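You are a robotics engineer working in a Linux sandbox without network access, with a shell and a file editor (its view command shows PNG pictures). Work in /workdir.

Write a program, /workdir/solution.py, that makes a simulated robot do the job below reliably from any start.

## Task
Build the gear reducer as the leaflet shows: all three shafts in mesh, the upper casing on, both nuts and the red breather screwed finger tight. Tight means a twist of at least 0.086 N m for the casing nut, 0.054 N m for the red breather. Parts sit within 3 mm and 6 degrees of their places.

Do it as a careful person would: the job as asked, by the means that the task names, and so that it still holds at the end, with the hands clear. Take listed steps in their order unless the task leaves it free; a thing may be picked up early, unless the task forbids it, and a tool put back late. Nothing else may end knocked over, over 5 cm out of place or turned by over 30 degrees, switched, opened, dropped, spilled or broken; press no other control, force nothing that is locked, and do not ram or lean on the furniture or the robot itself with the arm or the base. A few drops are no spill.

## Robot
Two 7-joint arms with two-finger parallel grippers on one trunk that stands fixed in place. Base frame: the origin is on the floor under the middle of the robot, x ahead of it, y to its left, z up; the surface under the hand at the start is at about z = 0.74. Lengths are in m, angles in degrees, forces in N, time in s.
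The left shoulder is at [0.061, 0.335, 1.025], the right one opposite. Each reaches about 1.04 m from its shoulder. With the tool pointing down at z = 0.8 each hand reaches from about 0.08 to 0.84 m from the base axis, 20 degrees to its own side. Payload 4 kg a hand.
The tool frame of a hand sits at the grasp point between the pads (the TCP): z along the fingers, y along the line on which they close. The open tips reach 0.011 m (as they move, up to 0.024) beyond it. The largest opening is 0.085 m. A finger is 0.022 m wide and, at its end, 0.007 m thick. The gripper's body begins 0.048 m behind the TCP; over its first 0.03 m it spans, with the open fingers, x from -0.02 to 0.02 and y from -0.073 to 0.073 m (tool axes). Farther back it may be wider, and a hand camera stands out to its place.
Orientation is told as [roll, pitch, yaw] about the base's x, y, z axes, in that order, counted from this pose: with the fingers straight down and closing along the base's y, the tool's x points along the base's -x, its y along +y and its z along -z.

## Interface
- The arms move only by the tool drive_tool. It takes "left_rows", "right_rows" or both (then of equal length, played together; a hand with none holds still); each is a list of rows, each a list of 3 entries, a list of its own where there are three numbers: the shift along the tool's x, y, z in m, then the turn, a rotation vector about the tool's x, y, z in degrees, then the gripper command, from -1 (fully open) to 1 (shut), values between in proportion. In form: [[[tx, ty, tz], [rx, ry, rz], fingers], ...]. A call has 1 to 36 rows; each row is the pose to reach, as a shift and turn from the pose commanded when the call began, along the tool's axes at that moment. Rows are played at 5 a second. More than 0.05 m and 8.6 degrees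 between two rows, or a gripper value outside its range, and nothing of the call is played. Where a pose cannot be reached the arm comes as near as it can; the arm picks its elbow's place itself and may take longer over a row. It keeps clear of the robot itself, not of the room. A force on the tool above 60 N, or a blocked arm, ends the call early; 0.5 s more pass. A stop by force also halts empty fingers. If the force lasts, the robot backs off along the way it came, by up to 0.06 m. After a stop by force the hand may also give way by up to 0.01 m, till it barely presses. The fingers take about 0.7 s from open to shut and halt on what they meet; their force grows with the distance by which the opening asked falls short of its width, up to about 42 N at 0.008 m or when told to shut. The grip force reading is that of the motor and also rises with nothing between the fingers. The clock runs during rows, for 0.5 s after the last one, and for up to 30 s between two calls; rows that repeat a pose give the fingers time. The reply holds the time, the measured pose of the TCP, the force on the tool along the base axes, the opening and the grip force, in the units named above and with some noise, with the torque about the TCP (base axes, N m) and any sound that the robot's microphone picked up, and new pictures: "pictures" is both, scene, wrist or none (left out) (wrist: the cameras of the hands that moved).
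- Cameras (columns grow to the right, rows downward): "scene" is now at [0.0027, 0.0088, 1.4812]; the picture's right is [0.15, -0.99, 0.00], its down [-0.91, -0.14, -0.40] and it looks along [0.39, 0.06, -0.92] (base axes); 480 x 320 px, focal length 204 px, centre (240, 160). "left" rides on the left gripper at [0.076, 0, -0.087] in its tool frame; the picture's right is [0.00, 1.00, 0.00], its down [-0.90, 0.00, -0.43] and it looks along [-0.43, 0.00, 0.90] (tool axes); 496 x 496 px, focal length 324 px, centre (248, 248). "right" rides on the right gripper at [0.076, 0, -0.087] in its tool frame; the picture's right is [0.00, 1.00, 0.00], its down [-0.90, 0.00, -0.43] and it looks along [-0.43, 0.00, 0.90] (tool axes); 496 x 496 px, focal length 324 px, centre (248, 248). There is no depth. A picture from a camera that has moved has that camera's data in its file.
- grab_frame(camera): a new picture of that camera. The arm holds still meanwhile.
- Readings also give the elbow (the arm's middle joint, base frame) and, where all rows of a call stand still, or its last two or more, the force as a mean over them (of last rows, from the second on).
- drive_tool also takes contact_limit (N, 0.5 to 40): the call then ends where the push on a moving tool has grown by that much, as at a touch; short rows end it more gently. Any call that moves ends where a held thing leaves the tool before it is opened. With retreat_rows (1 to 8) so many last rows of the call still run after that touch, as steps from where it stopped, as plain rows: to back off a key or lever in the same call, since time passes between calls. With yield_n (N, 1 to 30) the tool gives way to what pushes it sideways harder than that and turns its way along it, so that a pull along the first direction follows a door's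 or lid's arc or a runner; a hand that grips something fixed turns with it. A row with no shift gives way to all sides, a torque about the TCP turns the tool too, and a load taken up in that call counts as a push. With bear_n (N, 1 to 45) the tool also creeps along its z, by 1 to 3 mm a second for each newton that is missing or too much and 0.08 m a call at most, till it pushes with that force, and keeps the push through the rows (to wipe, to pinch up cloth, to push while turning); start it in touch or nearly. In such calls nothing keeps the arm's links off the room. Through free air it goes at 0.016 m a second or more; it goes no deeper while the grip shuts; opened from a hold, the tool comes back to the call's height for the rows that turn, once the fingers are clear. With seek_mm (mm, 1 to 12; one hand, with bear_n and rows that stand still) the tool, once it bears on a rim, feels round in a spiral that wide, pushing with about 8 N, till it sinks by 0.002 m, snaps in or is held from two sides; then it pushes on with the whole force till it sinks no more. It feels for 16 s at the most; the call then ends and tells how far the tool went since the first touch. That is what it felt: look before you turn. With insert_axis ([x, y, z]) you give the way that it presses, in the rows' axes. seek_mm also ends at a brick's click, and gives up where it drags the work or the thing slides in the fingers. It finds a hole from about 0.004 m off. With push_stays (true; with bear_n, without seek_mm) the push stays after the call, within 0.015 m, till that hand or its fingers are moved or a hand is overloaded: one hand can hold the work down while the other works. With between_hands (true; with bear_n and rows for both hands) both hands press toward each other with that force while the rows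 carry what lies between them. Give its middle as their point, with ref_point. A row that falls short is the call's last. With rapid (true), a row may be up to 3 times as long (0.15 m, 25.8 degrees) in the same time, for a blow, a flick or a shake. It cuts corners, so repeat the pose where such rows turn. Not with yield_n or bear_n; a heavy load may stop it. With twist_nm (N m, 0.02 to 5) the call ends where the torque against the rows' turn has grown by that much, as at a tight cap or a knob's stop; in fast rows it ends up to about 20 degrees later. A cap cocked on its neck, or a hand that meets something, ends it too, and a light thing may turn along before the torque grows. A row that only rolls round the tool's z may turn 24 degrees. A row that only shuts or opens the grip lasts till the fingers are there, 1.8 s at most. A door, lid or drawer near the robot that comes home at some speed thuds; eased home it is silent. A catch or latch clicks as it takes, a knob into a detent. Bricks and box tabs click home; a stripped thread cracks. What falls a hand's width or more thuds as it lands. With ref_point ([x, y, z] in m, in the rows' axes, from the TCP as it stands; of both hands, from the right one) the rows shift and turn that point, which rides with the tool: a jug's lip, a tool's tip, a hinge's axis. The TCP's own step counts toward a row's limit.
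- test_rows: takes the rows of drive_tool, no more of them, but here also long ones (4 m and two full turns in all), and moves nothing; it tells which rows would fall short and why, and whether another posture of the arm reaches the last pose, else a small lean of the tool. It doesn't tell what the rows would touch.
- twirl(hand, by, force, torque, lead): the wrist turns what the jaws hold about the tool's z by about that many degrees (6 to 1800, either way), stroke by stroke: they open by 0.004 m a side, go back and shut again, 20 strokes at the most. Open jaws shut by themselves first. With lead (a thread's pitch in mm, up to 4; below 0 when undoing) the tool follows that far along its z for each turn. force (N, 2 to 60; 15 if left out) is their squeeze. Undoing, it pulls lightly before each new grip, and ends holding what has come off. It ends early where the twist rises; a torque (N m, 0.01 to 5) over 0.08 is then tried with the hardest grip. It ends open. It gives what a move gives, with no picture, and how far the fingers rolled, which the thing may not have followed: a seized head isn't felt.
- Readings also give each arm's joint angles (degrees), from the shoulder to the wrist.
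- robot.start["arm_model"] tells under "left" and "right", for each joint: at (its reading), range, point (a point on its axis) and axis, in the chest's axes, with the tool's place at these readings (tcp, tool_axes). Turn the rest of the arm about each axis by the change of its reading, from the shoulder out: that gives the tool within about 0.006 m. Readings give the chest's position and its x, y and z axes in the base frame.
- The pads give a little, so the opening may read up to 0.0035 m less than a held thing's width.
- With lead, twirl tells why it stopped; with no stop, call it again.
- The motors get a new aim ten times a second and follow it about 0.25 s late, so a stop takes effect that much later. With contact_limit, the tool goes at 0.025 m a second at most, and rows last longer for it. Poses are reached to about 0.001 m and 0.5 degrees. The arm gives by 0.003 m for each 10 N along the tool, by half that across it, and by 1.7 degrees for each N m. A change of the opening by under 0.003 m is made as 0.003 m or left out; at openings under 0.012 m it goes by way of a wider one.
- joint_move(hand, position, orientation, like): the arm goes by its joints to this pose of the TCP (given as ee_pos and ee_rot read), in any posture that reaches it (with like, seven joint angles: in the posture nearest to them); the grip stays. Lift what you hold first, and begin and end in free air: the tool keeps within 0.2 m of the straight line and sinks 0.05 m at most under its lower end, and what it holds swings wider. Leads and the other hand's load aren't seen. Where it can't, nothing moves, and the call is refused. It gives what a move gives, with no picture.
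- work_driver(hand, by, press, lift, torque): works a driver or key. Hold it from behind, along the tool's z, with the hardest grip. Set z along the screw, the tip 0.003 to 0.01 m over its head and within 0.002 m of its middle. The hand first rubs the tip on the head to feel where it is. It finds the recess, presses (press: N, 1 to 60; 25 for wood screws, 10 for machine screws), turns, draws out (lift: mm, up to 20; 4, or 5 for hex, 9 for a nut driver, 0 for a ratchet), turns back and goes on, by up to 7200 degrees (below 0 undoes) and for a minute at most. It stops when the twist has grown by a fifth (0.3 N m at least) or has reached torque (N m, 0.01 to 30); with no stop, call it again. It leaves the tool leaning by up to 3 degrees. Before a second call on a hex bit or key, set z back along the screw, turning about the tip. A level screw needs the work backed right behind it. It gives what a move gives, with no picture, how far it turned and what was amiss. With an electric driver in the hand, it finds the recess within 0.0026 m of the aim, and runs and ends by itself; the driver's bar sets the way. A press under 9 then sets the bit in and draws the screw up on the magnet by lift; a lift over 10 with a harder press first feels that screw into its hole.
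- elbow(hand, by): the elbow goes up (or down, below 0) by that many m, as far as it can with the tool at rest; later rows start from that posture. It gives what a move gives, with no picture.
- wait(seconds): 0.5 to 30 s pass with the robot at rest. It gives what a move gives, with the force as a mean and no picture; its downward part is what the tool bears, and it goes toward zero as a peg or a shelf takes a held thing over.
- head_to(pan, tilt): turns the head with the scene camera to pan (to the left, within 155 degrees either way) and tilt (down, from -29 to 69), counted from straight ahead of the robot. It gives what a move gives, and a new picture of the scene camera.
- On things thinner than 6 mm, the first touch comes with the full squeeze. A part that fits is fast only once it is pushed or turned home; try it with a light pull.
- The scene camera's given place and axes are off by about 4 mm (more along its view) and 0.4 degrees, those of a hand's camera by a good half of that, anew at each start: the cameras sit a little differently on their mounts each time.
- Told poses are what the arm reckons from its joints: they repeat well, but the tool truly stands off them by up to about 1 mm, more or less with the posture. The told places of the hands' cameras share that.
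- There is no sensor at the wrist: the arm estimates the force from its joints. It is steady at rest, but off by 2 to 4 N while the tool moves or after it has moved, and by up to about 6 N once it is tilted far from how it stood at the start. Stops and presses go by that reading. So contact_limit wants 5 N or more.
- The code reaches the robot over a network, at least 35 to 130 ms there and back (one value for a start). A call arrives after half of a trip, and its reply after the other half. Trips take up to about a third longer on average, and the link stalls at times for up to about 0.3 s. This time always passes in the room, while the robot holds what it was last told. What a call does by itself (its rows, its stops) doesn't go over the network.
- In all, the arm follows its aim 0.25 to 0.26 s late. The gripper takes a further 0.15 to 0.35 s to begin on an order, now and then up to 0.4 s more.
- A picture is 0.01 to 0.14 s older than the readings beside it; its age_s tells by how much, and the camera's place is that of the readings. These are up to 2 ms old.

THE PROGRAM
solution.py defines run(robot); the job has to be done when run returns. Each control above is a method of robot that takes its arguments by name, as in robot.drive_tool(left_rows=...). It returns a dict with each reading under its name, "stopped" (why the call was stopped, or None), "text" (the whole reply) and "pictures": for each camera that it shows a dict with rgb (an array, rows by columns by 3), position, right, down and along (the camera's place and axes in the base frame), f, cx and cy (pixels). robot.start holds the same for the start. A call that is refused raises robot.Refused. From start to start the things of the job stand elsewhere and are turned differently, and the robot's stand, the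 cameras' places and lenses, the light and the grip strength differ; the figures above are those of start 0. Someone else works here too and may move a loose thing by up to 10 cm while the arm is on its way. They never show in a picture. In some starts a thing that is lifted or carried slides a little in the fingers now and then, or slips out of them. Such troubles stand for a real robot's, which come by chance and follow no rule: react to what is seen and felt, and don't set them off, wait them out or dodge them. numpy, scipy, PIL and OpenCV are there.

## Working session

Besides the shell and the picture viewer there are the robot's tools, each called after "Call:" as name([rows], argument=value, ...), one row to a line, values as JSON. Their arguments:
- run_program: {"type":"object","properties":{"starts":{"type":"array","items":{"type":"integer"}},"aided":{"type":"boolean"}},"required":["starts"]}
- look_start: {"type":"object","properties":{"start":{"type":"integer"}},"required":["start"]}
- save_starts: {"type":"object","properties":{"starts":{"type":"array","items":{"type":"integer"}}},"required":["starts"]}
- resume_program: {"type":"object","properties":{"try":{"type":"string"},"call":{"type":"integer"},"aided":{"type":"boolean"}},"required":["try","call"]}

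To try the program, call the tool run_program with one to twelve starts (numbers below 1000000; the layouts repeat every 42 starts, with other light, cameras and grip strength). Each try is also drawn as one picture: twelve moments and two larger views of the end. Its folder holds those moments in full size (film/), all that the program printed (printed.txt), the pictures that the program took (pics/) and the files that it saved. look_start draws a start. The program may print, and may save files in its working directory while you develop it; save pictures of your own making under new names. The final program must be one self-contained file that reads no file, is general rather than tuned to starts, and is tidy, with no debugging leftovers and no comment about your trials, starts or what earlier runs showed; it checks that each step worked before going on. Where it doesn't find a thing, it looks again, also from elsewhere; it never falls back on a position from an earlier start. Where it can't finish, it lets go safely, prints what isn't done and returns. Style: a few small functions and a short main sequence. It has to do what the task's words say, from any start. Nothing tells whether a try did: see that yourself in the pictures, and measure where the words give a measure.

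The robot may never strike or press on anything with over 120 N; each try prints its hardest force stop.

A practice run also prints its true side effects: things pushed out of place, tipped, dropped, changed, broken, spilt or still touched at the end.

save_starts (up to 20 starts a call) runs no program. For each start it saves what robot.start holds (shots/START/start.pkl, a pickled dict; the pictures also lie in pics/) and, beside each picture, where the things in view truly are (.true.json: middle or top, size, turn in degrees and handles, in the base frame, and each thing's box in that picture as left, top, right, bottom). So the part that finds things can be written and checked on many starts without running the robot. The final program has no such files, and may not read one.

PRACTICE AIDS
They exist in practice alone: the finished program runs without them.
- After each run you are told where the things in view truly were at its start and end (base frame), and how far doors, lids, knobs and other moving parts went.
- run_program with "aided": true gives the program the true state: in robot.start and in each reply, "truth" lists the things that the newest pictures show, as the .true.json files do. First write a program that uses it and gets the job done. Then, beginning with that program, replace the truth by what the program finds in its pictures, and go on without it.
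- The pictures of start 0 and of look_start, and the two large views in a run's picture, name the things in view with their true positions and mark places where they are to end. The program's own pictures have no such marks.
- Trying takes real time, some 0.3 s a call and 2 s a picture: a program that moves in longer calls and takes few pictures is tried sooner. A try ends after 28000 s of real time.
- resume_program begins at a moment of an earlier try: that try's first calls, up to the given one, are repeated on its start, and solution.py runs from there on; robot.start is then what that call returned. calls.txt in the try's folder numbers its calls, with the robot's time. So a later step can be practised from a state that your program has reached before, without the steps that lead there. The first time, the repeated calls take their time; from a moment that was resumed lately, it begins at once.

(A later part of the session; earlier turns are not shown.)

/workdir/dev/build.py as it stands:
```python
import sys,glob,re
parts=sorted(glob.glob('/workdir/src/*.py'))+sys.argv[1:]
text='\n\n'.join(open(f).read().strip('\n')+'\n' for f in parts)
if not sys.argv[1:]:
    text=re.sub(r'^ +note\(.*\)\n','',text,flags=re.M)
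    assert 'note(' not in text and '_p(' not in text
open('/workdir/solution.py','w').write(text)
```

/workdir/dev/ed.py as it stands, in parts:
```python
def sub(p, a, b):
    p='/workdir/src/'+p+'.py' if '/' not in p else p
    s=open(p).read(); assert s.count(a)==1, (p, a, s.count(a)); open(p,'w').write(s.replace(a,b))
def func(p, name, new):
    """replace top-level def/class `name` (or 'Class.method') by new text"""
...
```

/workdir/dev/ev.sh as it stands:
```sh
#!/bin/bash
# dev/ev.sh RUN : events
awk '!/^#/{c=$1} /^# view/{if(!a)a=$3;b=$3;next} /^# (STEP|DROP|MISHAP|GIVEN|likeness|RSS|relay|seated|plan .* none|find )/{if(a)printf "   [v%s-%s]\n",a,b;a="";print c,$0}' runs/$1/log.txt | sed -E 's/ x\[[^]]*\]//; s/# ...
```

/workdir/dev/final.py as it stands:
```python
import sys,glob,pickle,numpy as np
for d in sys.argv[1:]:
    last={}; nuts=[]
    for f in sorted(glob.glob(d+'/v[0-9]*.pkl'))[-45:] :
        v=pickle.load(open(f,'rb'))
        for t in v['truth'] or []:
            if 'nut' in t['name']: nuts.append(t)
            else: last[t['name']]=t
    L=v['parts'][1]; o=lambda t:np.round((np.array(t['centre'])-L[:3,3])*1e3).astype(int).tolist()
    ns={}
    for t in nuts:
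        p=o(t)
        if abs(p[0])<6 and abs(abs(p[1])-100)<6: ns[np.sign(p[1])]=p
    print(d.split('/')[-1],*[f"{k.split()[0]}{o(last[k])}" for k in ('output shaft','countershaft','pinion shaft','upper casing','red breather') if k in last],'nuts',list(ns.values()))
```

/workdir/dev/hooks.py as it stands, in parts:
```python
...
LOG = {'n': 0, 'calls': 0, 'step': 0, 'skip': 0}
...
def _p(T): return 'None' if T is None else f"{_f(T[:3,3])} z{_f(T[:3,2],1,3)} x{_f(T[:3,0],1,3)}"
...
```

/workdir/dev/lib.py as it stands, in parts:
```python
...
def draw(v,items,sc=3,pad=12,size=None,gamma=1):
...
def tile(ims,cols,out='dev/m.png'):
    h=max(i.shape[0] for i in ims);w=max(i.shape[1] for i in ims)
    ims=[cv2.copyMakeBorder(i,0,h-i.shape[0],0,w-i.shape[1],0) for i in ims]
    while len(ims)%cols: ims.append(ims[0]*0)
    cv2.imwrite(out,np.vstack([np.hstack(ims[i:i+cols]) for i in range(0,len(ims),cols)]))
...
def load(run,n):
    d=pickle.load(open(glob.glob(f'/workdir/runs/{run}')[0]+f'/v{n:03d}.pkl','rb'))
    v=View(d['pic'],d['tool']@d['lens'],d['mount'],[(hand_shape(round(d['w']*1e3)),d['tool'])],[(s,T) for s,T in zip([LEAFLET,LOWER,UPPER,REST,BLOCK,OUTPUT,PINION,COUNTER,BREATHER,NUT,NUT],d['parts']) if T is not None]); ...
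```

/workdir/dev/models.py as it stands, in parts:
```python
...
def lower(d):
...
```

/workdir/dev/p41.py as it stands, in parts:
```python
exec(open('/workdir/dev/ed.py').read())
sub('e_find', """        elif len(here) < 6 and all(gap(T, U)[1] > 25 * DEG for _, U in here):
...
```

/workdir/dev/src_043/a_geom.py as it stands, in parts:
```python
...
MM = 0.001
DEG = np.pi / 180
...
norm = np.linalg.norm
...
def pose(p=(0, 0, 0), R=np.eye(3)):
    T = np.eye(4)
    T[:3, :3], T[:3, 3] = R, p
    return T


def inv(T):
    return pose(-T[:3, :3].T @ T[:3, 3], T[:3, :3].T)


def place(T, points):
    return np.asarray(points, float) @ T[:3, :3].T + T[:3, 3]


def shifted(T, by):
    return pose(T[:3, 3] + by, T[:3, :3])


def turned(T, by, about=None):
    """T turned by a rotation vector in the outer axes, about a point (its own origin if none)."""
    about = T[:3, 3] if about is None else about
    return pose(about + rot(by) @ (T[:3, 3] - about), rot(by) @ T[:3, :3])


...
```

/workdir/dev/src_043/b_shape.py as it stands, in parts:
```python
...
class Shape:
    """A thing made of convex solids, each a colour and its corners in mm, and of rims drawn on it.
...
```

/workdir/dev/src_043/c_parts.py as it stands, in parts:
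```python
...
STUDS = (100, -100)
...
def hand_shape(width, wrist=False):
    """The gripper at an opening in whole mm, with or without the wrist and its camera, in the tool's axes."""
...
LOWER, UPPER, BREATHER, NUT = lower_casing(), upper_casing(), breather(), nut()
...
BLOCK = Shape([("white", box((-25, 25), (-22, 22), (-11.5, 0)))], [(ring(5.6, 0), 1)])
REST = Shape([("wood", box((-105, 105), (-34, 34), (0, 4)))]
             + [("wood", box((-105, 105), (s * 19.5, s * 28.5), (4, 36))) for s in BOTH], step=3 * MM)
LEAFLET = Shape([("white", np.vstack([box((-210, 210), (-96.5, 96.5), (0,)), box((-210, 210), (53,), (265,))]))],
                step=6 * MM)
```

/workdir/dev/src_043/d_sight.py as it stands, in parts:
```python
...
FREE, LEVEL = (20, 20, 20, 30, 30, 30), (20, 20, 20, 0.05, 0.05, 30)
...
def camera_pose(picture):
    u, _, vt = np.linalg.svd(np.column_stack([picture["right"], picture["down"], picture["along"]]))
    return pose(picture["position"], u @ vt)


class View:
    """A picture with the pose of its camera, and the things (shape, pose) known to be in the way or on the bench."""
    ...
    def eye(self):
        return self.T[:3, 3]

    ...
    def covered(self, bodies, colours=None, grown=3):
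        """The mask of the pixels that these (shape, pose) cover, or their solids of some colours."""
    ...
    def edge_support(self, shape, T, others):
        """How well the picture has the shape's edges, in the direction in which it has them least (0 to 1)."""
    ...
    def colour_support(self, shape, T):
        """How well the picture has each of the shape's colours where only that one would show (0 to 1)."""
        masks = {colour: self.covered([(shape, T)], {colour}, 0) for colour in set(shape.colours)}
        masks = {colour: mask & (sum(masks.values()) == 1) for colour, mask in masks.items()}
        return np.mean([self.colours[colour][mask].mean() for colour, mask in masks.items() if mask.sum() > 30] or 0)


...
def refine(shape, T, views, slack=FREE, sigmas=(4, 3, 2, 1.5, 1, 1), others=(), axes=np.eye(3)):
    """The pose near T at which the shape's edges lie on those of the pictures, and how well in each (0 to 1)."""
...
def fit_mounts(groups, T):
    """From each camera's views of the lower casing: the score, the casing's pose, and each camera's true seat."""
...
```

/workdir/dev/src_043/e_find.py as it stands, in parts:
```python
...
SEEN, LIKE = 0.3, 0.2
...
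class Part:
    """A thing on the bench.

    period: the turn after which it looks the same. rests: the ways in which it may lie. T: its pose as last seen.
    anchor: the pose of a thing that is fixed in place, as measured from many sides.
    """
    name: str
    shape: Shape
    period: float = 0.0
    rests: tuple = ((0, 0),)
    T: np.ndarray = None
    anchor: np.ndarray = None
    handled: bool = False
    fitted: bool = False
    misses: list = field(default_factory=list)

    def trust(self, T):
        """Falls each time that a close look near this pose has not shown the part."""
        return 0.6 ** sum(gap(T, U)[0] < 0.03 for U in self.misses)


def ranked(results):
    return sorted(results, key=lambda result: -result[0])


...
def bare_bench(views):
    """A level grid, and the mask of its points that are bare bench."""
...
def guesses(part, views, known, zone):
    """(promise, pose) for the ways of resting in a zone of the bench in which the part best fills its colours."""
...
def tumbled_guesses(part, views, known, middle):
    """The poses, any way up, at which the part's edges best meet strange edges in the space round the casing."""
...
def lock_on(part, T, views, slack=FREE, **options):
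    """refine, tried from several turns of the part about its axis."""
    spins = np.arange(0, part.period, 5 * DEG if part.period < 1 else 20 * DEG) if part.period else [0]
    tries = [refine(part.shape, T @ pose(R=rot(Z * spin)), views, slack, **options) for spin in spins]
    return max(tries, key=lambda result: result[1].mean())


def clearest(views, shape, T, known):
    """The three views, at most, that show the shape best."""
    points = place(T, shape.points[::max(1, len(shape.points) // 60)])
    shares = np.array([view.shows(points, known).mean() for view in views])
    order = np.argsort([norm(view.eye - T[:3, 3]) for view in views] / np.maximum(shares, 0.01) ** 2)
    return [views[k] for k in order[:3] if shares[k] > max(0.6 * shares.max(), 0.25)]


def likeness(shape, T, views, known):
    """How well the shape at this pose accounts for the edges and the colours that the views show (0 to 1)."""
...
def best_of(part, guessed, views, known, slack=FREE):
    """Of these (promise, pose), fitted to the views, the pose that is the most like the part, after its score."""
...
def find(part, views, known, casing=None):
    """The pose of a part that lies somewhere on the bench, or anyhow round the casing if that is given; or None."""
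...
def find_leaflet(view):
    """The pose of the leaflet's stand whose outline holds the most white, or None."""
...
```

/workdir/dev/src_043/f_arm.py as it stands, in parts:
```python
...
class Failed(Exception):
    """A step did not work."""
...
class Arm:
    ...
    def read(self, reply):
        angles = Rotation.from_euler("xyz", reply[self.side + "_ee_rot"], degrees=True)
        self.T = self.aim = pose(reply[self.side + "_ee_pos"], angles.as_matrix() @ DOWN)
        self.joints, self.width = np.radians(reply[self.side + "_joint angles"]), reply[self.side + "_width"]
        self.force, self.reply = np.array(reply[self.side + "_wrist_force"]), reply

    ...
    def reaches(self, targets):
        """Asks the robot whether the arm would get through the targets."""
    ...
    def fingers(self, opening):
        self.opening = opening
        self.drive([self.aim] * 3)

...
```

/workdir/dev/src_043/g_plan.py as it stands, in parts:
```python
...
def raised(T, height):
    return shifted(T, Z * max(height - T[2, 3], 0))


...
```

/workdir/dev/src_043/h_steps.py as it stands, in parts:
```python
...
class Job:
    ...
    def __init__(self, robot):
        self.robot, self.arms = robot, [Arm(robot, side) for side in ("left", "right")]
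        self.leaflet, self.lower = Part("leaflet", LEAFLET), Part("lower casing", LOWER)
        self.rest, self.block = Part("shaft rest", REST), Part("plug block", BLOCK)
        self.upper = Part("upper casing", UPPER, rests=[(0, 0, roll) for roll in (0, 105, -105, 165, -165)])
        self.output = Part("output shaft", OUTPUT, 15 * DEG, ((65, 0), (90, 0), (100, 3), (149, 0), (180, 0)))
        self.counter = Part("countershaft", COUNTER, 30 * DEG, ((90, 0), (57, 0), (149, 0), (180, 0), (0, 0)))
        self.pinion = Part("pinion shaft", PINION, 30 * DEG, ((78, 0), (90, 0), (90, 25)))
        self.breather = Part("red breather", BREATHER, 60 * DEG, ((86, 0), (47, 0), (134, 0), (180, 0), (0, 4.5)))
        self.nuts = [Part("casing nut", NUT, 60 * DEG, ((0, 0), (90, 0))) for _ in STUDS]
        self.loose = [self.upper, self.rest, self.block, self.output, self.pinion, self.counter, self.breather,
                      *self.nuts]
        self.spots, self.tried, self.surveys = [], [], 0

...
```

View /workdir/dev/m.png

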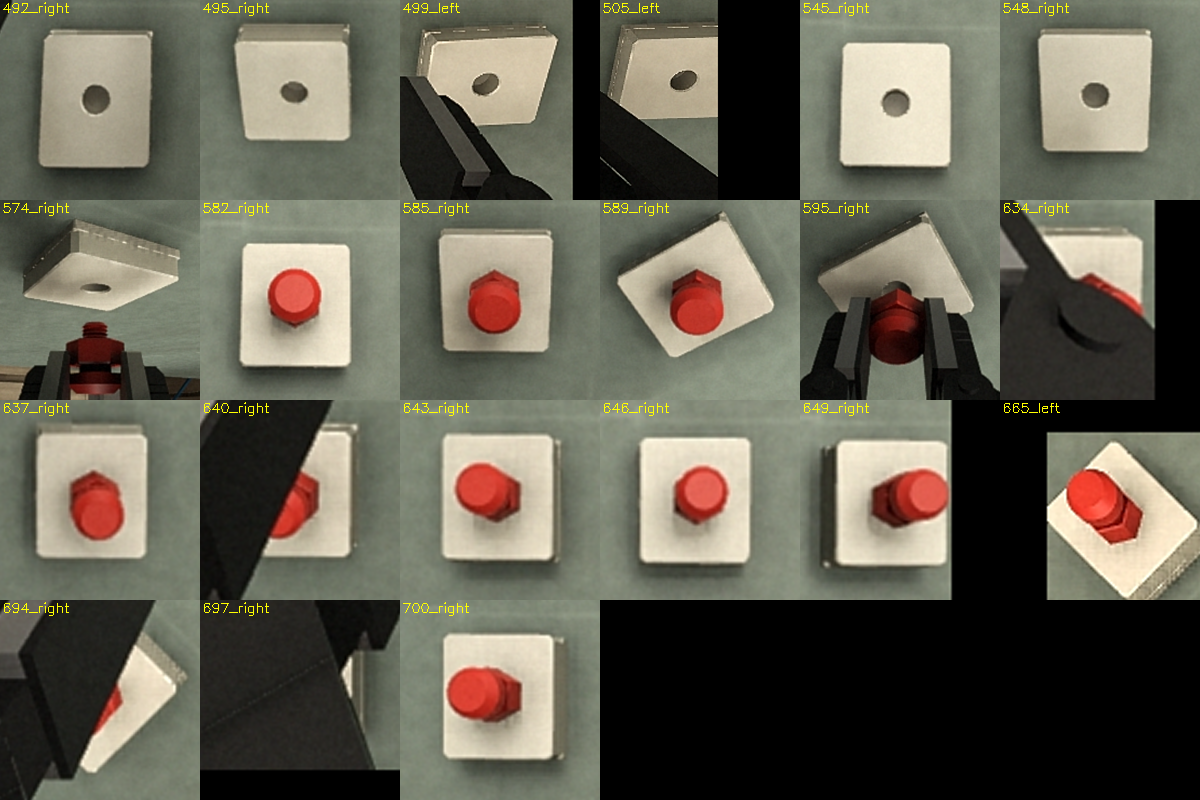

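```bash
cd /workdir && cat > dev/un.py <<'E'
exec(open('/workdir/dev/lib.py').read())
def note(*a): pass
LENS=None
def upic(f):
    c=json.load(open(f[:-3]+'json')); c['rgb']=cv2.imread(f)[...,::-1].copy(); return c
def ufiles(run,lo,hi):
    fs=[(int(f.split('/')[-1].split('_')[0]),f) for f in glob.glob(f'/workdir/runs/{run}/pics/*.png') if 'scene' not in f]
    return [(n,f) for n,f in sorted(fs) if lo<=n<=hi]
LENS=load('043_start150',1).d['lens']
def uview(n,f,mounts=None,known=(),w=85):
    c=upic(f); T=camera_pose(c); side='right' if 'right' in f else 'left'
    v=View(c,T,mounts[side] if mounts else np.eye(4),[(hand_shape(w),T@inv(LENS))],known); v.n=n; v.side=side; return v
def ucal(run):
    fs=ufiles(run,1,10**6)[:30]; V=[uview(*x) for x in fs]
    p=upic(sorted(glob.glob(f'/workdir/runs/{run}/pics/*scene.png'))[1]); leaf=find_leaflet(View(p,camera_pose(p)))
    low=Part('l',LOWER); T=find(low,V[:18],[(LEAFLET,leaf)])
    groups={s:[v for v in V if v.side==s] for s in ('left','right')}
    fits=[fit_mounts(list(groups.values()),turned(T,Z*t)) for t in (0,np.pi)]
    sc,T,m=max(fits,key=lambda f:f[0]); mounts=dict(zip(groups,m))
    for v in V: v.mount=mounts[v.side]
    leaf=refine(LEAFLET,shifted(leaf,-X*0.012),V[:18],(20,20,0.1,0.05,0.05,5),(12,10,8,6,4,3,2))[0]
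    return T,mounts,leaf,V
E
cat > dev/t50.py <<'E'
exec(open('/workdir/dev/un.py').read())
run='044_start32'
T,mounts,leaf,V=ucal(run)
print(T.round(4))
known=[(LEAFLET,leaf),(LOWER,T)]
rest=find(Part('r',REST),V[:18],known); block=find(Part('b',BLOCK),V[:18],known)
print(block.round(4))
pickle.dump((T,mounts,leaf,rest,block),open('/workdir/dev/s32.pkl','wb'))
E
time python3 dev/t50.py
cat > dev/t51.py <<'E'
exec(open('/workdir/dev/un.py').read())
run='044_start32'
T,mounts,leaf,rest,block=pickle.load(open('/workdir/dev/s32.pkl','rb'))
known=[(LEAFLET,leaf),(LOWER,T),(UPPER,T),(REST,rest),(BLOCK,block)]+[(NUT,T@pose((x*MM,0,0.027))) for x in STUDS]
V=[uview(*x,mounts,known) for x in ufiles(run,600,660)]
print([v.n for v in V])
part=Part("red breather", BREATHER, 60 * DEG, ((86, 0), (47, 0), (134, 0), (180, 0), (0, 4.5)))
def P(T): return f"{(T[:3,3]*1e3).round(1)} z{T[:3,2].round(2)}"
grid,bare=bare_bench(V); zone=np.percentile(grid[bare],(1,99),axis=0); print(zone)
G=guesses(part,V,known,zone)
for pr,U in G:
    near=clearest(V,BREATHER,U,known)
    W=refine(BREATHER,U,near,(20,20,6,30,30,30),(8,6,4,3,2),known)[0] if near else U
    print(round(pr,3),P(U),'->',P(W),round(likeness(BREATHER,W,V,known),3),[v.n for v in near])
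U=block
near=clearest(V,BREATHER,U,known)
for dz in (0,3,7):
  W,s=lock_on(part,shifted(U,Z*dz*MM),near,FREE,others=known); print(dz,P(W),s,likeness(BREATHER,W,V,known),[(round(v.edge_support(BREATHER,W,known),2),round(v.colour_support(BREATHER,W),2)) for v in near])
tile([draw(v,[(BREATHER,W),(BLOCK,block)],size=400) for v in near],3)
E
time python3 dev/t51.py
```

```text
[[ 8.000e-04  1.000e+00  0.000e+00  5.799e-01]
 [-1.000e+00  8.000e-04 -0.000e+00  9.240e-02]
 [-0.000e+00 -0.000e+00  1.000e+00  7.940e-01]
 [ 0.000e+00  0.000e+00  0.000e+00  1.000e+00]]
[[-6.000e-04 -1.000e+00 -2.000e-04  5.450e-01]
 [ 1.000e+00 -6.000e-04 -2.000e-04 -2.297e-01]
 [ 2.000e-04 -2.000e-04  1.000e+00  7.521e-01]
 [ 0.000e+00  0.000e+00  0.000e+00  1.000e+00]]
[605, 608, 611, 614, 617, 620, 623, 626, 629, 634, 637, 640, 643, 646, 649, 652, 655, 658]
[[ 0.36 -0.58]
 [ 0.9   0.65]]
0 [ 545.7 -229.2  752.6] z[-0.02 -0.02  1.  ] [0.64758707 0.56495039 0.55838737] 0.48697395510331454 [(np.float64(0.67), np.float16(0.76)), (np.float64(0.5), np.float16(0.77)), (np.float64(0.5), np.float16(0.78))]
3 [ 545.7 -229.1  752.8] z[-0.02 -0.02  1.  ] [0.66343648 0.57230242 0.55090226] 0.4869077999996792 [(np.float64(0.67), np.float16(0.76)), (np.float64(0.5), np.float16(0.76)), (np.float64(0.5), np.float16(0.78))]
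7 [ 545.7 -229.1  752.9] z[-0.02 -0.02  1.  ] [0.66270232 0.57147673 0.55052216] 0.48741836617291695 [(np.float64(0.67), np.float16(0.76)), (np.float64(0.5), np.float16(0.76)), (np.float64(0.5), np.float16(0.78))]
real	0m15.861s
user	0m25.085s
sys	0m0.176s

real	0m9.744s
user	0m11.039s
sys	0m0.206s
```

View /workdir/dev/m.png

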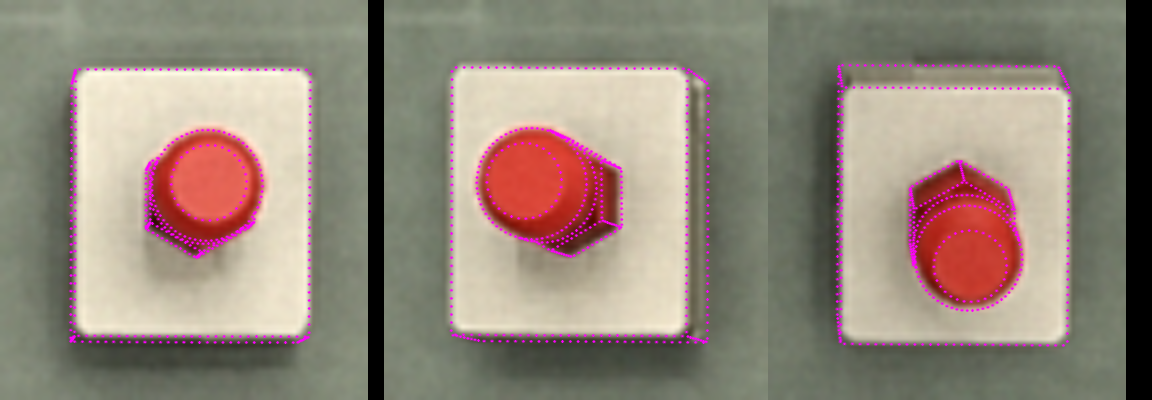

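```bash
cd /workdir && cat dev/ed.py; grep -n "handled\|\"white\"" src/*.py dev/hooks.py; sed -n 80,140p dev/hooks.py; cat dev/drop.py | head -60
```

```text
def sub(p, a, b):
    p='/workdir/src/'+p+'.py' if '/' not in p else p
    s=open(p).read(); assert s.count(a)==1, (p, a, s.count(a)); open(p,'w').write(s.replace(a,b))
def func(p, name, new):
    """replace top-level def/class `name` (or 'Class.method') by new text"""
    import ast
    p='/workdir/src/'+p+'.py'
    s=open(p).read(); body=ast.parse(s).body
    for n in name.split('.'):
        node=next(x for x in body if getattr(x,'name',None)==n); body=getattr(node,'body',[])
    L=s.split('\n'); a=min([node.lineno]+[d.lineno for d in node.decorator_list])-1
    if new.strip(): L[a:node.end_lineno]=new.strip('\n').split('\n')
    else: L[a:node.end_lineno+(1 if '.' in name else 2)]=[]
    open(p,'w').write('\n'.join(L))
src/c_parts.py:103:BLOCK = Shape([("white", box((-25, 25), (-22, 22), (-11.5, 0)))], [(ring(5.6, 0), 1)])
src/c_parts.py:106:LEAFLET = Shape([("white", np.vstack([box((-210, 210), (-96.5, 96.5), (0,)), box((-210, 210), (53,), (265,))]))],
src/d_sight.py:79:                  "white": grey * bright, "steel": np.maximum(grey, glint * (1 - warm) * ramp(green, 0.08, 0.03))}
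src/e_find.py:21:    handled: bool = False
src/e_find.py:62:    alike = view.covered(known, {colour, "white", "steel"})
src/e_find.py:252:    worth = binary_fill_holes(view.colours["white"] > 0.4) - 0.4
src/h_steps.py:65:            part.T = find(part, views, job.obstacles(), job.lower.T if part.handled else None)
src/h_steps.py:170:    part.handled = True
src/h_steps.py:296:        inspect(job, part, doubtful=part.handled)
dev/hooks.py:82:    for p, h in zip(_parts(job), st.get('handled', [])): p.handled = h
dev/hooks.py:98:    pickle.dump(dict(start=LOG['start'], step=LOG['step'], calls=LOG['calls'], n=LOG['n'], parts=[(p.T, p.fitted) for p in _parts(job)], spots=job.spots, handled=[p.handled for p in _parts(job)], tried=job.tried, surveys=job.surveys, again=not r,
    job = LOG['job'] = _Job(robot); LOG['step'] = st['step']; LOG['again'] = st['again']; LOG['calls'] = st['calls']; LOG['n'] = st['n']
    for p, (T, f) in zip(_parts(job), st['parts']): p.T, p.fitted = T, f
    for p, h in zip(_parts(job), st.get('handled', [])): p.handled = h
    job.tried = st.get('tried', [])
    job.lower.anchor = job.lower.T
    job.spots, job.surveys = st['spots'], st['surveys']
    now = robot.wait(seconds=0.5)
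    for a, (m, o, l) in zip(job.arms, st['arms']):
        a.mount, a.opening = m, o; a.read(now)
        if l: a.load = Load(_parts(job)[l[0]], l[1], Grip(l[2], l[3]))
    return job
_attempt = attempt
def attempt(job, step, part, again):
    LOG['step'] += 1
    if globals().get('STOP') and STOP(job): raise SystemExit
    note('STEP', LOG['step'], part.name)
    t = time.process_time(); r = _attempt(job, step, part, again or LOG.pop('again', False))
    note('DONE' if r else 'ENDED', LOG['step'], 'call', LOG['calls'], f'cpu {time.process_time()-t:.0f}')
    pickle.dump(dict(start=LOG['start'], step=LOG['step'], calls=LOG['calls'], n=LOG['n'], parts=[(p.T, p.fitted) for p in _parts(job)], spots=job.spots, handled=[p.handled for p in _parts(job)], tried=job.tried, surveys=job.surveys, again=not r,
                     arms=[(a.mount, a.opening, a.load and (_parts(job).index(a.load.part), a.load.held, a.load.grip.T, a.load.grip.width)) for a in job.arms]), open(f"state{LOG['step']}.pkl", 'wb'))
    return r
_run = run
def run(robot):
    try: _run(_Proxy(robot))
    except SystemExit: pass
    import resource; note('RSS', resource.getrusage(resource.RUSAGE_SELF).ru_maxrss // 1000)
_carry2, _dropped, _tries = carry, set(), {}
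def _seed(): return int(abs(LOG['start']['left_ee_pos'][0] * 1e4 + LOG['start']['right_ee_pos'][1] * 1e7))
def carry(job, arm, target):
    part = arm.load.part
    order = [job.output, job.counter, job.pinion, job.upper, *job.nuts, job.breather]
    rng = np.random.default_rng(_seed() + order.index(part))
    if part not in _dropped and WANT(_seed(), order.index(part)) and np.all(abs(place(inv(job.lower.T), target[:3, 3]))[:2] < (0.13, 0.05)):
        _dropped.add(part); orig = arm.go
        def go(*targets, **speed):
            del arm.go
            k = rng.choice([k for k, T in enumerate(targets) if over_bench(part.shape, T @ arm.load.held) > 0.035])
            orig(*targets[:k + 1], **speed)
            note('DROP', part.name, _p(inv(job.lower.T) @ arm.T @ arm.load.held))
            arm.fingers(arm.width + 0.008); arm.fingers(0)
            raise Failed('dropped on purpose')
        arm.go = go
    return _carry2(job, arm, target)
_attempt2 = attempt
def attempt(job, step, part, again):
    _tries[part] = _tries.get(part, 0) + 1
    if _tries[part] > 3:
        part.fitted = True; note('GIVEN UP', part.name); return not again
    return _attempt2(job, step, part, again)
WANT = lambda seed, k: k >= (0, 1, 3, 4)[seed % 4]
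```

```bash
cd /workdir && python3 - <<'E'
exec(open('/workdir/dev/ed.py').read())
sub('c_parts','LEAFLET = Shape([("white", np.vstack','LEAFLET = Shape([("print", np.vstack')
sub('e_find','''view.covered(known, {colour, "white", "steel"})''','''view.covered(known, {colour, "print", "steel", "white" if colour == "steel" else colour})''')
sub('e_find','''    period: the turn after which it looks the same. rests: the ways in which it may lie. T: its pose as last seen.
    anchor: the pose of a thing that is fixed in place, as measured from many sides.
''','''    period: the turn after which it looks the same. rests: the ways in which it may lie.
    T: its pose as last seen, or None while it is missing. last: its pose before it went missing.
    anchor: the pose of a thing that is fixed in place, as measured from many sides.
''')
sub('e_find','''    anchor: np.ndarray = None
''','''    last: np.ndarray = None
    anchor: np.ndarray = None
''')
E
grep -n "def find(" -A 14 src/e_find.py; grep -n "def take_stock" -A 14 src/h_steps.py; grep -n "def tumbled_guesses" -A 3 src/e_find.py
```

```text
233:def find(part, views, known, casing=None):
234-    """The pose of a part that lies somewhere on the bench, or anyhow round the casing if that is given; or None."""
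235-    slack = LEVEL if len(part.rests) == 1 else (20, 20, 6, 30, 30, 30)
236-    grid, bare = bare_bench(views)
237-    zone = np.percentile(grid[bare], (1, 99), axis=0)
238-    results = [best_of(part, guesses(part, views, known, zone), views, known, slack)]
239-    if casing is not None:
240-        results.append(best_of(part, tumbled_guesses(part, views, known, casing[:3, 3]), views, known))
241-    note('likeness', part.name, [round(float(r[0]), 2) for r in results])
242-    return ranked(results)[0][1]
243-
244-
245-def bare_spots(views):
246-    """Points of the bench with nothing near them."""
247-    grid, bare = bare_bench(views)
56:def take_stock(job, views):
57-    """Keeps the loose things that are still seen where they were, and searches for the others."""
58-    for part in job.loose:
59-        if part.T is not None and not part.fitted:
60-            score, T = best_of(part, [(1, part.T)], views, job.obstacles(part))
61-            note('still', part.name, round(float(score), 2))
62-            part.T = T if score > 1.2 * LIKE else None
63-    for part in job.loose:
64-        if part.T is None:
65-            part.T = find(part, views, job.obstacles(), job.lower.T if part.handled else None)
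66-    job.spots = bare_spots(views)
67-
68-
69-def look_around(job):
70-    """Surveys the bench, a second time if something is missing."""
154:def tumbled_guesses(part, views, known, middle):
155-    """The poses, any way up, at which the part's edges best meet strange edges in the space round the casing."""
156-    shape = part.shape
157-    cell, reach = np.clip(shape.radius / 22, 2 * MM, 5 * MM), np.array([0.06, 0.134]) + 1.6 * shape.radius
```

```bash
cd /workdir && python3 - <<'E'
exec(open('/workdir/dev/ed.py').read())
func('e_find','find','''
def find(part, views, known, around=()):
    """The pose of a part that lies somewhere on the bench, or anyhow near one of the poses given; or None."""
    slack = LEVEL if len(part.rests) == 1 else (20, 20, 6, 30, 30, 30)
    grid, bare = bare_bench(views)
    zone = np.percentile(grid[bare], (1, 99), axis=0)
    results = [best_of(part, guesses(part, views, known, zone), views, known, slack)]
    results += [best_of(part, tumbled_guesses(part, views, known, T[:3, 3]), views, known) for T in around]
    note('likeness', part.name, [round(float(r[0]), 2) for r in results])
    return ranked(results)[0][1]
''')
sub('e_find','strange edges in the space round the casing."""','strange edges in the space round a point."""')
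sub('h_steps','''            part.T = T if score > 1.2 * LIKE else None
''','''            part.T, part.last = T if score > 1.2 * LIKE else None, part.T
''')
sub('h_steps','job.lower.T if part.handled else None)','(job.lower.T, part.last) if part.handled else ())')
E
cat > dev/t51.py <<'E'
exec(open('/workdir/dev/un.py').read())
def note(*a): print(*a)
run='044_start32'
T,mounts,leaf,rest,block=pickle.load(open('/workdir/dev/s32.pkl','rb'))
known=[(LEAFLET,leaf),(LOWER,T),(UPPER,T),(REST,rest),(BLOCK,block)]+[(NUT,T@pose((x*MM,0,0.027))) for x in STUDS]
def P(T): return 'None' if T is None else f"{(T[:3,3]*1e3).round(1)} z{T[:3,2].round(2)}"
fs=ufiles(run,600,10**5)
for k in range(3):
    V=[uview(*x,mounts,known) for x in fs[18*k:18*k+18]]
    part=Part("red breather", BREATHER, 60 * DEG, ((86, 0), (47, 0), (134, 0), (180, 0), (0, 4.5)))
    t=time.time(); print(P(find(part,V,known,(T,shifted(block,(0.01,0.02,0.03))))),time.time()-t)
E
python3 dev/t51.py
```

```text
likeness red breather [0.49, 0.0, 0.49]
[ 545.7 -229.1  752.8] z[-0.02 -0.02  1.  ] 21.84690022468567
likeness red breather [0.53, 0.0, 0.57]
[ 545.5 -228.7  753.2] z[ 0.01 -0.03  1.  ] 22.552801370620728
likeness red breather [0.53, 0.0, 0.54]
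[ 545.6 -229.4  752.5] z[-0.01 -0.05  1.  ] 21.959343910217285
```

```bash
cd /workdir && cat > dev/drop2.py <<'E'
_carry2, _count = carry, {}
def _seed(): return int(abs(LOG['start']['left_ee_pos'][0] * 1e4 + LOG['start']['right_ee_pos'][1] * 1e7 + LOG['start']['pictures']['scene']['rgb'][::40, ::40].sum()))
def _drop(job, arm, what):
    note('DROP', arm.load.part.name, what, _p(arm.T @ arm.load.held))
    arm.fingers(arm.width + 0.008); arm.fingers(0)
    raise Failed('dropped on purpose')
def _early(job, arm, target, k):
    orig = arm.go
    def go(*targets, **speed):
        del arm.go
        orig(*targets[:k + 1], **speed)
        _drop(job, arm, 'early')
    arm.go = go
    _carry2(job, arm, target)
def carry(job, arm, target):
    part = arm.load.part
    order = [job.output, job.counter, job.pinion, job.upper, *job.nuts, job.breather]
    rng = np.random.default_rng(_seed() + order.index(part) + 10 * len(_count))
    end = (target @ arm.load.held)[:3, 3]
    to_casing = np.all(abs(place(inv(job.lower.T), end))[:2] < (0.13, 0.05))
    to_block = norm((end - job.block.T[:3, 3])[:2]) < 0.02 if job.block.T is not None else False
    key = (part, bool(to_casing), bool(to_block))
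    first = key not in _count; _count[key] = 1
    if first and part is job.breather and to_block:
        _carry2(job, arm, shifted(target, np.r_[rng.uniform(-0.008, 0.008, 2), 0])); _drop(job, arm, 'over block')
    if first and to_casing and part in (job.breather, job.pinion):
        _early(job, arm, target, rng.integers(0, 3))
    if first and to_casing and part is job.nuts[0] and job.block.T is not None:
        there = shifted(arm.T, job.block.T[:3, 3] + np.r_[rng.uniform(-0.015, 0.015, 2), 0.025] - (arm.T @ arm.load.held)[:3, 3])
        if arm.reaches([raised(arm.T, 0.88), raised(there, 0.88), there]):
            _carry2(job, arm, there); _drop(job, arm, 'over block')
    return _carry2(job, arm, target)
TRIES = 6
E
python3 dev/build.py dev/hooks.py dev/drop2.py && awk 'length>120{print FILENAME": "FNR}' src/*.py
```

```text
(no output)
```

Call:
run_program(starts=[72,73,74,75,76,77], aided=true)

```text
start 72: the program ran to its end; ended at 1725 s after 752 calls; force stops 0; side effects: none; picture: runs/045_start72/film.png
truly, at the start (base frame, m): output shaft middle [0.286, 0.292, 0.762], turned 18.0 degrees; countershaft middle [0.303, 0.121, 0.772], turned 136.0 degrees; pinion shaft middle [0.417, 0.404, 0.782], turned -53.0 degrees; upper casing middle [0.522, -0.268, 0.764], turned -58.0 degrees; casing nut middle [0.57, -0.017, 0.745], turned 146.0 degrees; red breather middle [0.327, -0.274, 0.75], turned 173.0 degrees; shaft rest middle [0.475, 0.35, 0.758], turned -53.0 degrees; leaflet middle [0.756, 0.013, 0.873], turned -86.0 degrees; plug block middle [0.395, -0.28, 0.746], turned -90.0 degrees
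truly, at the end (base frame, m): upper casing middle [0.43, 0.042, 0.818], turned -90.0 degrees; red breather middle [0.43, 0.028, 0.848], turned -115.0 degrees; shaft rest middle [0.452, 0.329, 0.758], turned -38.0 degrees; plug block middle [0.394, -0.28, 0.746], turned -90.0 degrees
dropped on purpose
dropped on purpose
dropped on purpose
dropped on purpose
The gear reducer is built.

start 73: the program ran to its end; ended at 2177 s after 1017 calls; force stops 0; side effects: none; picture: runs/045_start73/film.png
truly, at the start (base frame, m): output shaft middle [0.697, 0.157, 0.762], turned -60.0 degrees; countershaft middle [0.619, -0.069, 0.772], turned -44.0 degrees; pinion shaft middle [0.431, 0.321, 0.782], turned -80.0 degrees; upper casing middle [0.675, -0.347, 0.764], turned -87.0 degrees; casing nut middle [0.628, 0.02, 0.745], turned 45.0 degrees; casing nut middle [0.391, -0.168, 0.745], turned 149.0 degrees; red breather middle [0.469, -0.294, 0.75], turned -31.0 degrees; plug block middle [0.495, -0.38, 0.746], turned -90.0 degrees; shaft rest middle [0.458, 0.247, 0.758], turned -80.0 degrees; leaflet middle [0.86, -0.143, 0.873], turned -98.0 degrees
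truly, at the end (base frame, m): upper casing middle [0.53, -0.058, 0.818], turned -90.0 degrees; plug block middle [0.495, -0.38, 0.746], turned -90.0 degrees; shaft rest middle [0.457, 0.246, 0.758], turned -80.0 degrees
the left arm: stopped in row 3 (left hand): the held thing left the tool
dropped on purpose
the left arm: stopped in row 6 (left hand): the held thing left the tool
the left arm: stopped in row 15 (left hand): the held thing left the tool
the left arm: stopped in row 10 (left hand): the held thing left the tool
dropped on purpose
dropped on purpose
The gear reducer is built.

start 74: the program ran to its end; ended at 1752 s after 776 calls; force stops 0; side effects: none; picture: runs/045_start74/film.png
truly, at the start (base frame, m): output shaft middle [0.747, 0.144, 0.762], turned -38.0 degrees; countershaft middle [0.418, 0.158, 0.772], turned -114.0 degrees; pinion shaft middle [0.65, 0.429, 0.782], turned -70.0 degrees; upper casing middle [0.637, -0.226, 0.764], turned -84.0 degrees; casing nut middle [0.825, -0.083, 0.745], turned 135.0 degrees; casing nut middle [0.505, -0.122, 0.745], turned -155.0 degrees; red breather middle [0.422, 0.071, 0.75], turned -98.0 degrees; plug block middle [0.545, -0.23, 0.746], turned -90.0 degrees; shaft rest middle [0.689, 0.36, 0.758], turned -70.0 degrees
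truly, at the end (base frame, m): upper casing middle [0.58, 0.092, 0.818], turned -90.0 degrees
dropped on purpose
dropped on purpose
dropped on purpose
dropped on purpose
The gear reducer is built.

start 75: the program ran to its end; ended at 2097 s after 949 calls; force stops 0; side effects: none; picture: runs/045_start75/film.png
truly, at the start (base frame, m): output shaft middle [0.639, -0.004, 0.762], turned 34.0 degrees; countershaft middle [0.519, 0.147, 0.771], turned 45.0 degrees; pinion shaft middle [0.482, 0.358, 0.782], turned -89.0 degrees; upper casing middle [0.357, -0.156, 0.764], turned -96.0 degrees; casing nut middle [0.57, -0.258, 0.745], turned -174.0 degrees; casing nut middle [0.611, -0.098, 0.745], turned -160.0 degrees; red breather middle [0.561, -0.186, 0.75], turned -138.0 degrees; shaft rest middle [0.497, 0.28, 0.758], turned -89.0 degrees; plug block middle [0.445, -0.33, 0.746], turned -90.0 degrees
truly, at the end (base frame, m): upper casing middle [0.48, -0.008, 0.818], turned -90.0 degrees; red breather middle [0.48, -0.022, 0.848], turned -116.0 degrees; plug block middle [0.445, -0.33, 0.746], turned -90.0 degrees; shaft rest middle [0.497, 0.28, 0.758], turned -89.0 degrees
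dropped on purpose
dropped on purpose
the right arm: stopped in row 6 (right hand): the held thing left the tool
dropped on purpose
the right arm: stopped in row 9 (right hand): the held thing left the tool
dropped on purpose
The gear reducer is built.

start 76: the program ran to its end; ended at 1736 s after 752 calls; force stops 0; side effects: none; picture: runs/045_start76/film.png
truly, at the start (base frame, m): output shaft middle [0.314, 0.246, 0.762], turned 41.0 degrees; countershaft middle [0.582, 0.045, 0.766], turned 23.0 degrees; pinion shaft middle [0.592, 0.378, 0.782], turned -124.0 degrees; upper casing middle [0.286, -0.151, 0.764], turned -95.0 degrees; casing nut middle [0.465, -0.156, 0.745], turned 91.0 degrees; casing nut middle [0.532, -0.075, 0.745], turned -7.0 degrees; red breather middle [0.601, -0.25, 0.75], turned -132.0 degrees; plug block middle [0.395, -0.28, 0.746], turned -90.0 degrees; shaft rest middle [0.56, 0.306, 0.758], turned -124.0 degrees; leaflet middle [0.825, 0.037, 0.873], turned -87.0 degrees
truly, at the end (base frame, m): upper casing middle [0.43, 0.042, 0.818], turned -90.0 degrees; red breather middle [0.43, 0.028, 0.848], turned 7.0 degrees; plug block middle [0.395, -0.28, 0.746], turned -90.0 degrees; shaft rest middle [0.561, 0.306, 0.758], turned -124.0 degrees
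dropped on purpose
dropped on purpose
dropped on purpose
dropped on purpose
The gear reducer is built.

start 77: the program ran to its end; ended at 2052 s after 892 calls; force stops 0; side effects: none; picture: runs/045_start77/film.png
truly, at the start (base frame, m): output shaft middle [0.704, 0.234, 0.762], turned 45.0 degrees; countershaft middle [0.425, 0.035, 0.772], turned -136.0 degrees; pinion shaft middle [0.522, 0.233, 0.782], turned -93.0 degrees; upper casing middle [0.619, -0.392, 0.764], turned -108.0 degrees; casing nut middle [0.619, -0.164, 0.745], turned 109.0 degrees; red breather middle [0.418, -0.153, 0.75], turned 165.0 degrees; shaft rest middle [0.531, 0.154, 0.758], turned -93.0 degrees; plug block middle [0.495, -0.43, 0.746], turned -90.0 degrees; leaflet middle [0.867, -0.162, 0.873], turned -103.0 degrees
truly, at the end (base frame, m): upper casing middle [0.53, -0.108, 0.818], turned -90.0 degrees; plug block middle [0.495, -0.43, 0.746], turned -90.0 degrees
the left arm: stopped in row 28 (left hand): the held thing left the tool
dropped on purpose
dropped on purpose
dropped on purpose
dropped on purpose
The gear reducer is built.
```

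```bash
cd /workdir; python3 dev/final.py runs/045_start7[2-7]; dev/ev.sh 045_start72 170 | head -50; python3 - <<'E'
import pickle,glob
prev=None
for f in sorted(glob.glob('/workdir/runs/045_start72/v*.pkl')):
    d=pickle.load(open(f,'rb'))
    for t in d['truth'] or []:
        if t['name']=='shaft rest':
            c=(t.get('centre'),t.get('turn', t.get('yaw')))
            if c!=prev: print(f[-8:],t); prev=c
E
```

```text
045_start72 output[15, -37, 0] countershaft[0, 8, 0] pinion[-14, 53, 0] upper[0, 0, 24] red[0, -14, 54] nuts [[0, -100, 27], [0, 100, 27]]
045_start73 output[15, -37, 0] countershaft[0, 8, 0] pinion[-13, 53, 0] upper[0, 0, 24] red[0, -14, 54] nuts [[0, 100, 27], [0, -100, 27]]
045_start74 output[16, -37, 0] countershaft[1, 8, 0] pinion[-12, 53, 0] upper[1, 0, 24] red[1, -14, 54] nuts [[1, 100, 27], [1, -100, 27]]
045_start75 output[15, -37, 0] countershaft[0, 8, 0] pinion[-14, 53, 0] upper[0, 0, 24] red[0, -14, 54] nuts [[0, -100, 27], [0, 100, 27]]
045_start76 output[16, -37, 0] countershaft[1, 8, 0] pinion[-13, 53, 0] upper[1, 0, 24] red[1, -14, 54] nuts [[1, 100, 27], [1, -100, 27]]
045_start77 output[15, -37, 0] countershaft[1, 8, 0] pinion[-13, 53, 0] upper[0, 0, 24] red[0, -14, 54] nuts [[0, 100, 27], [0, -100, 27]]
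96 STEP 2 output shaft
   [v31-37]
125 seated [-0.1, -0.2, 0.0] z[0.0, 0.003, 1.0]
125 STEP 3 countershaft
   [v38-44]
156 seated [0.3, -0.0, -0.1] z[0.002, 0.015, 1.0]
156 seated [0.2, -0.7, 0.1] z[0.007, -0.0, 1.0]
156 STEP 4 pinion shaft
   [v45-48]
176 DROP pinion shaft early [464.6, 421.8, 810.2] z[0.805, 0.593, -0.007]
178 MISHAP dropped on purpose
178 STEP 5 pinion shaft
   [v49-66]
244 likeness shaft rest [0.5]
244 find shaft rest [451.7, 329.3, 740.3] z[-0.001, -0.0, 1.0] [1.8s]
244 likeness pinion shaft [0.0, 0.0, 0.53]
244 find pinion shaft [426.6, 410.3, 769.8] z[-0.003, -0.004, -1.0] [28.0s]
   [v67-68]
251 plan pinion shaft none
   [v69-70]
267 relay pinion shaft [4.2s]
   [v71-77]
298 seated [0.4, 0.1, -0.3] z[0.002, 0.006, 1.0]
298 seated [0.1, -0.2, -0.0] z[-0.001, -0.002, 1.0]
298 seated [0.2, 0.4, -0.1] z[0.003, -0.013, 1.0]
298 STEP 6 upper casing
   [v78-84]
327 seated [0.4, -0.4, -0.1] z[0.002, -0.0, 1.0]
327 STEP 7 casing nut
   [v85-88]
345 DROP casing nut over block [393.1, -294.8, 777.5] z[0.005, 0.009, 1.0]
347 MISHAP dropped on purpose
347 STEP 8 casing nut
   [v89-113]
456 seated [0.4, 0.0, -0.2] z[0.0, -0.0, 1.0]
456 STEP 9 casing nut
   [v114-120]
506 seated [-0.0, 0.1, -0.3] z[-0.0, -0.0, 1.0]
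506 STEP 10 red breather
   [v121-126]
531 DROP red breather over block [393.7, -281.3, 774.4] z[-0.002, 0.001, 1.0]
533 MISHAP dropped on purpose
533 STEP 11 red breather
   [v127-155]
639 DROP red breather early [394.4, -280.1, 780.1] z[-0.01, 0.002, 1.0]
641 MISHAP dropped on purpose
641 STEP 12 red breather
   [v156-173]
701 likeness red breather [0.51, 0.0, 0.52]
701 find red breather [394.8, -279.5, 752.9] z[-0.021, 0.009, 1.0] [31.9s]
v001.pkl {'name': 'shaft rest', 'centre': [0.475, 0.35, 0.758], 'size': [0.21, 0.068, 0.036], 'yaw': -53.0, 'tilt': 0, 'foot_top_z': [0.74, 0.776]}
v049.pkl {'name': 'shaft rest', 'centre': [0.452, 0.329, 0.758], 'size': [0.21, 0.068, 0.036], 'yaw': -38.0, 'tilt': 0, 'foot_top_z': [0.74, 0.776]}
```

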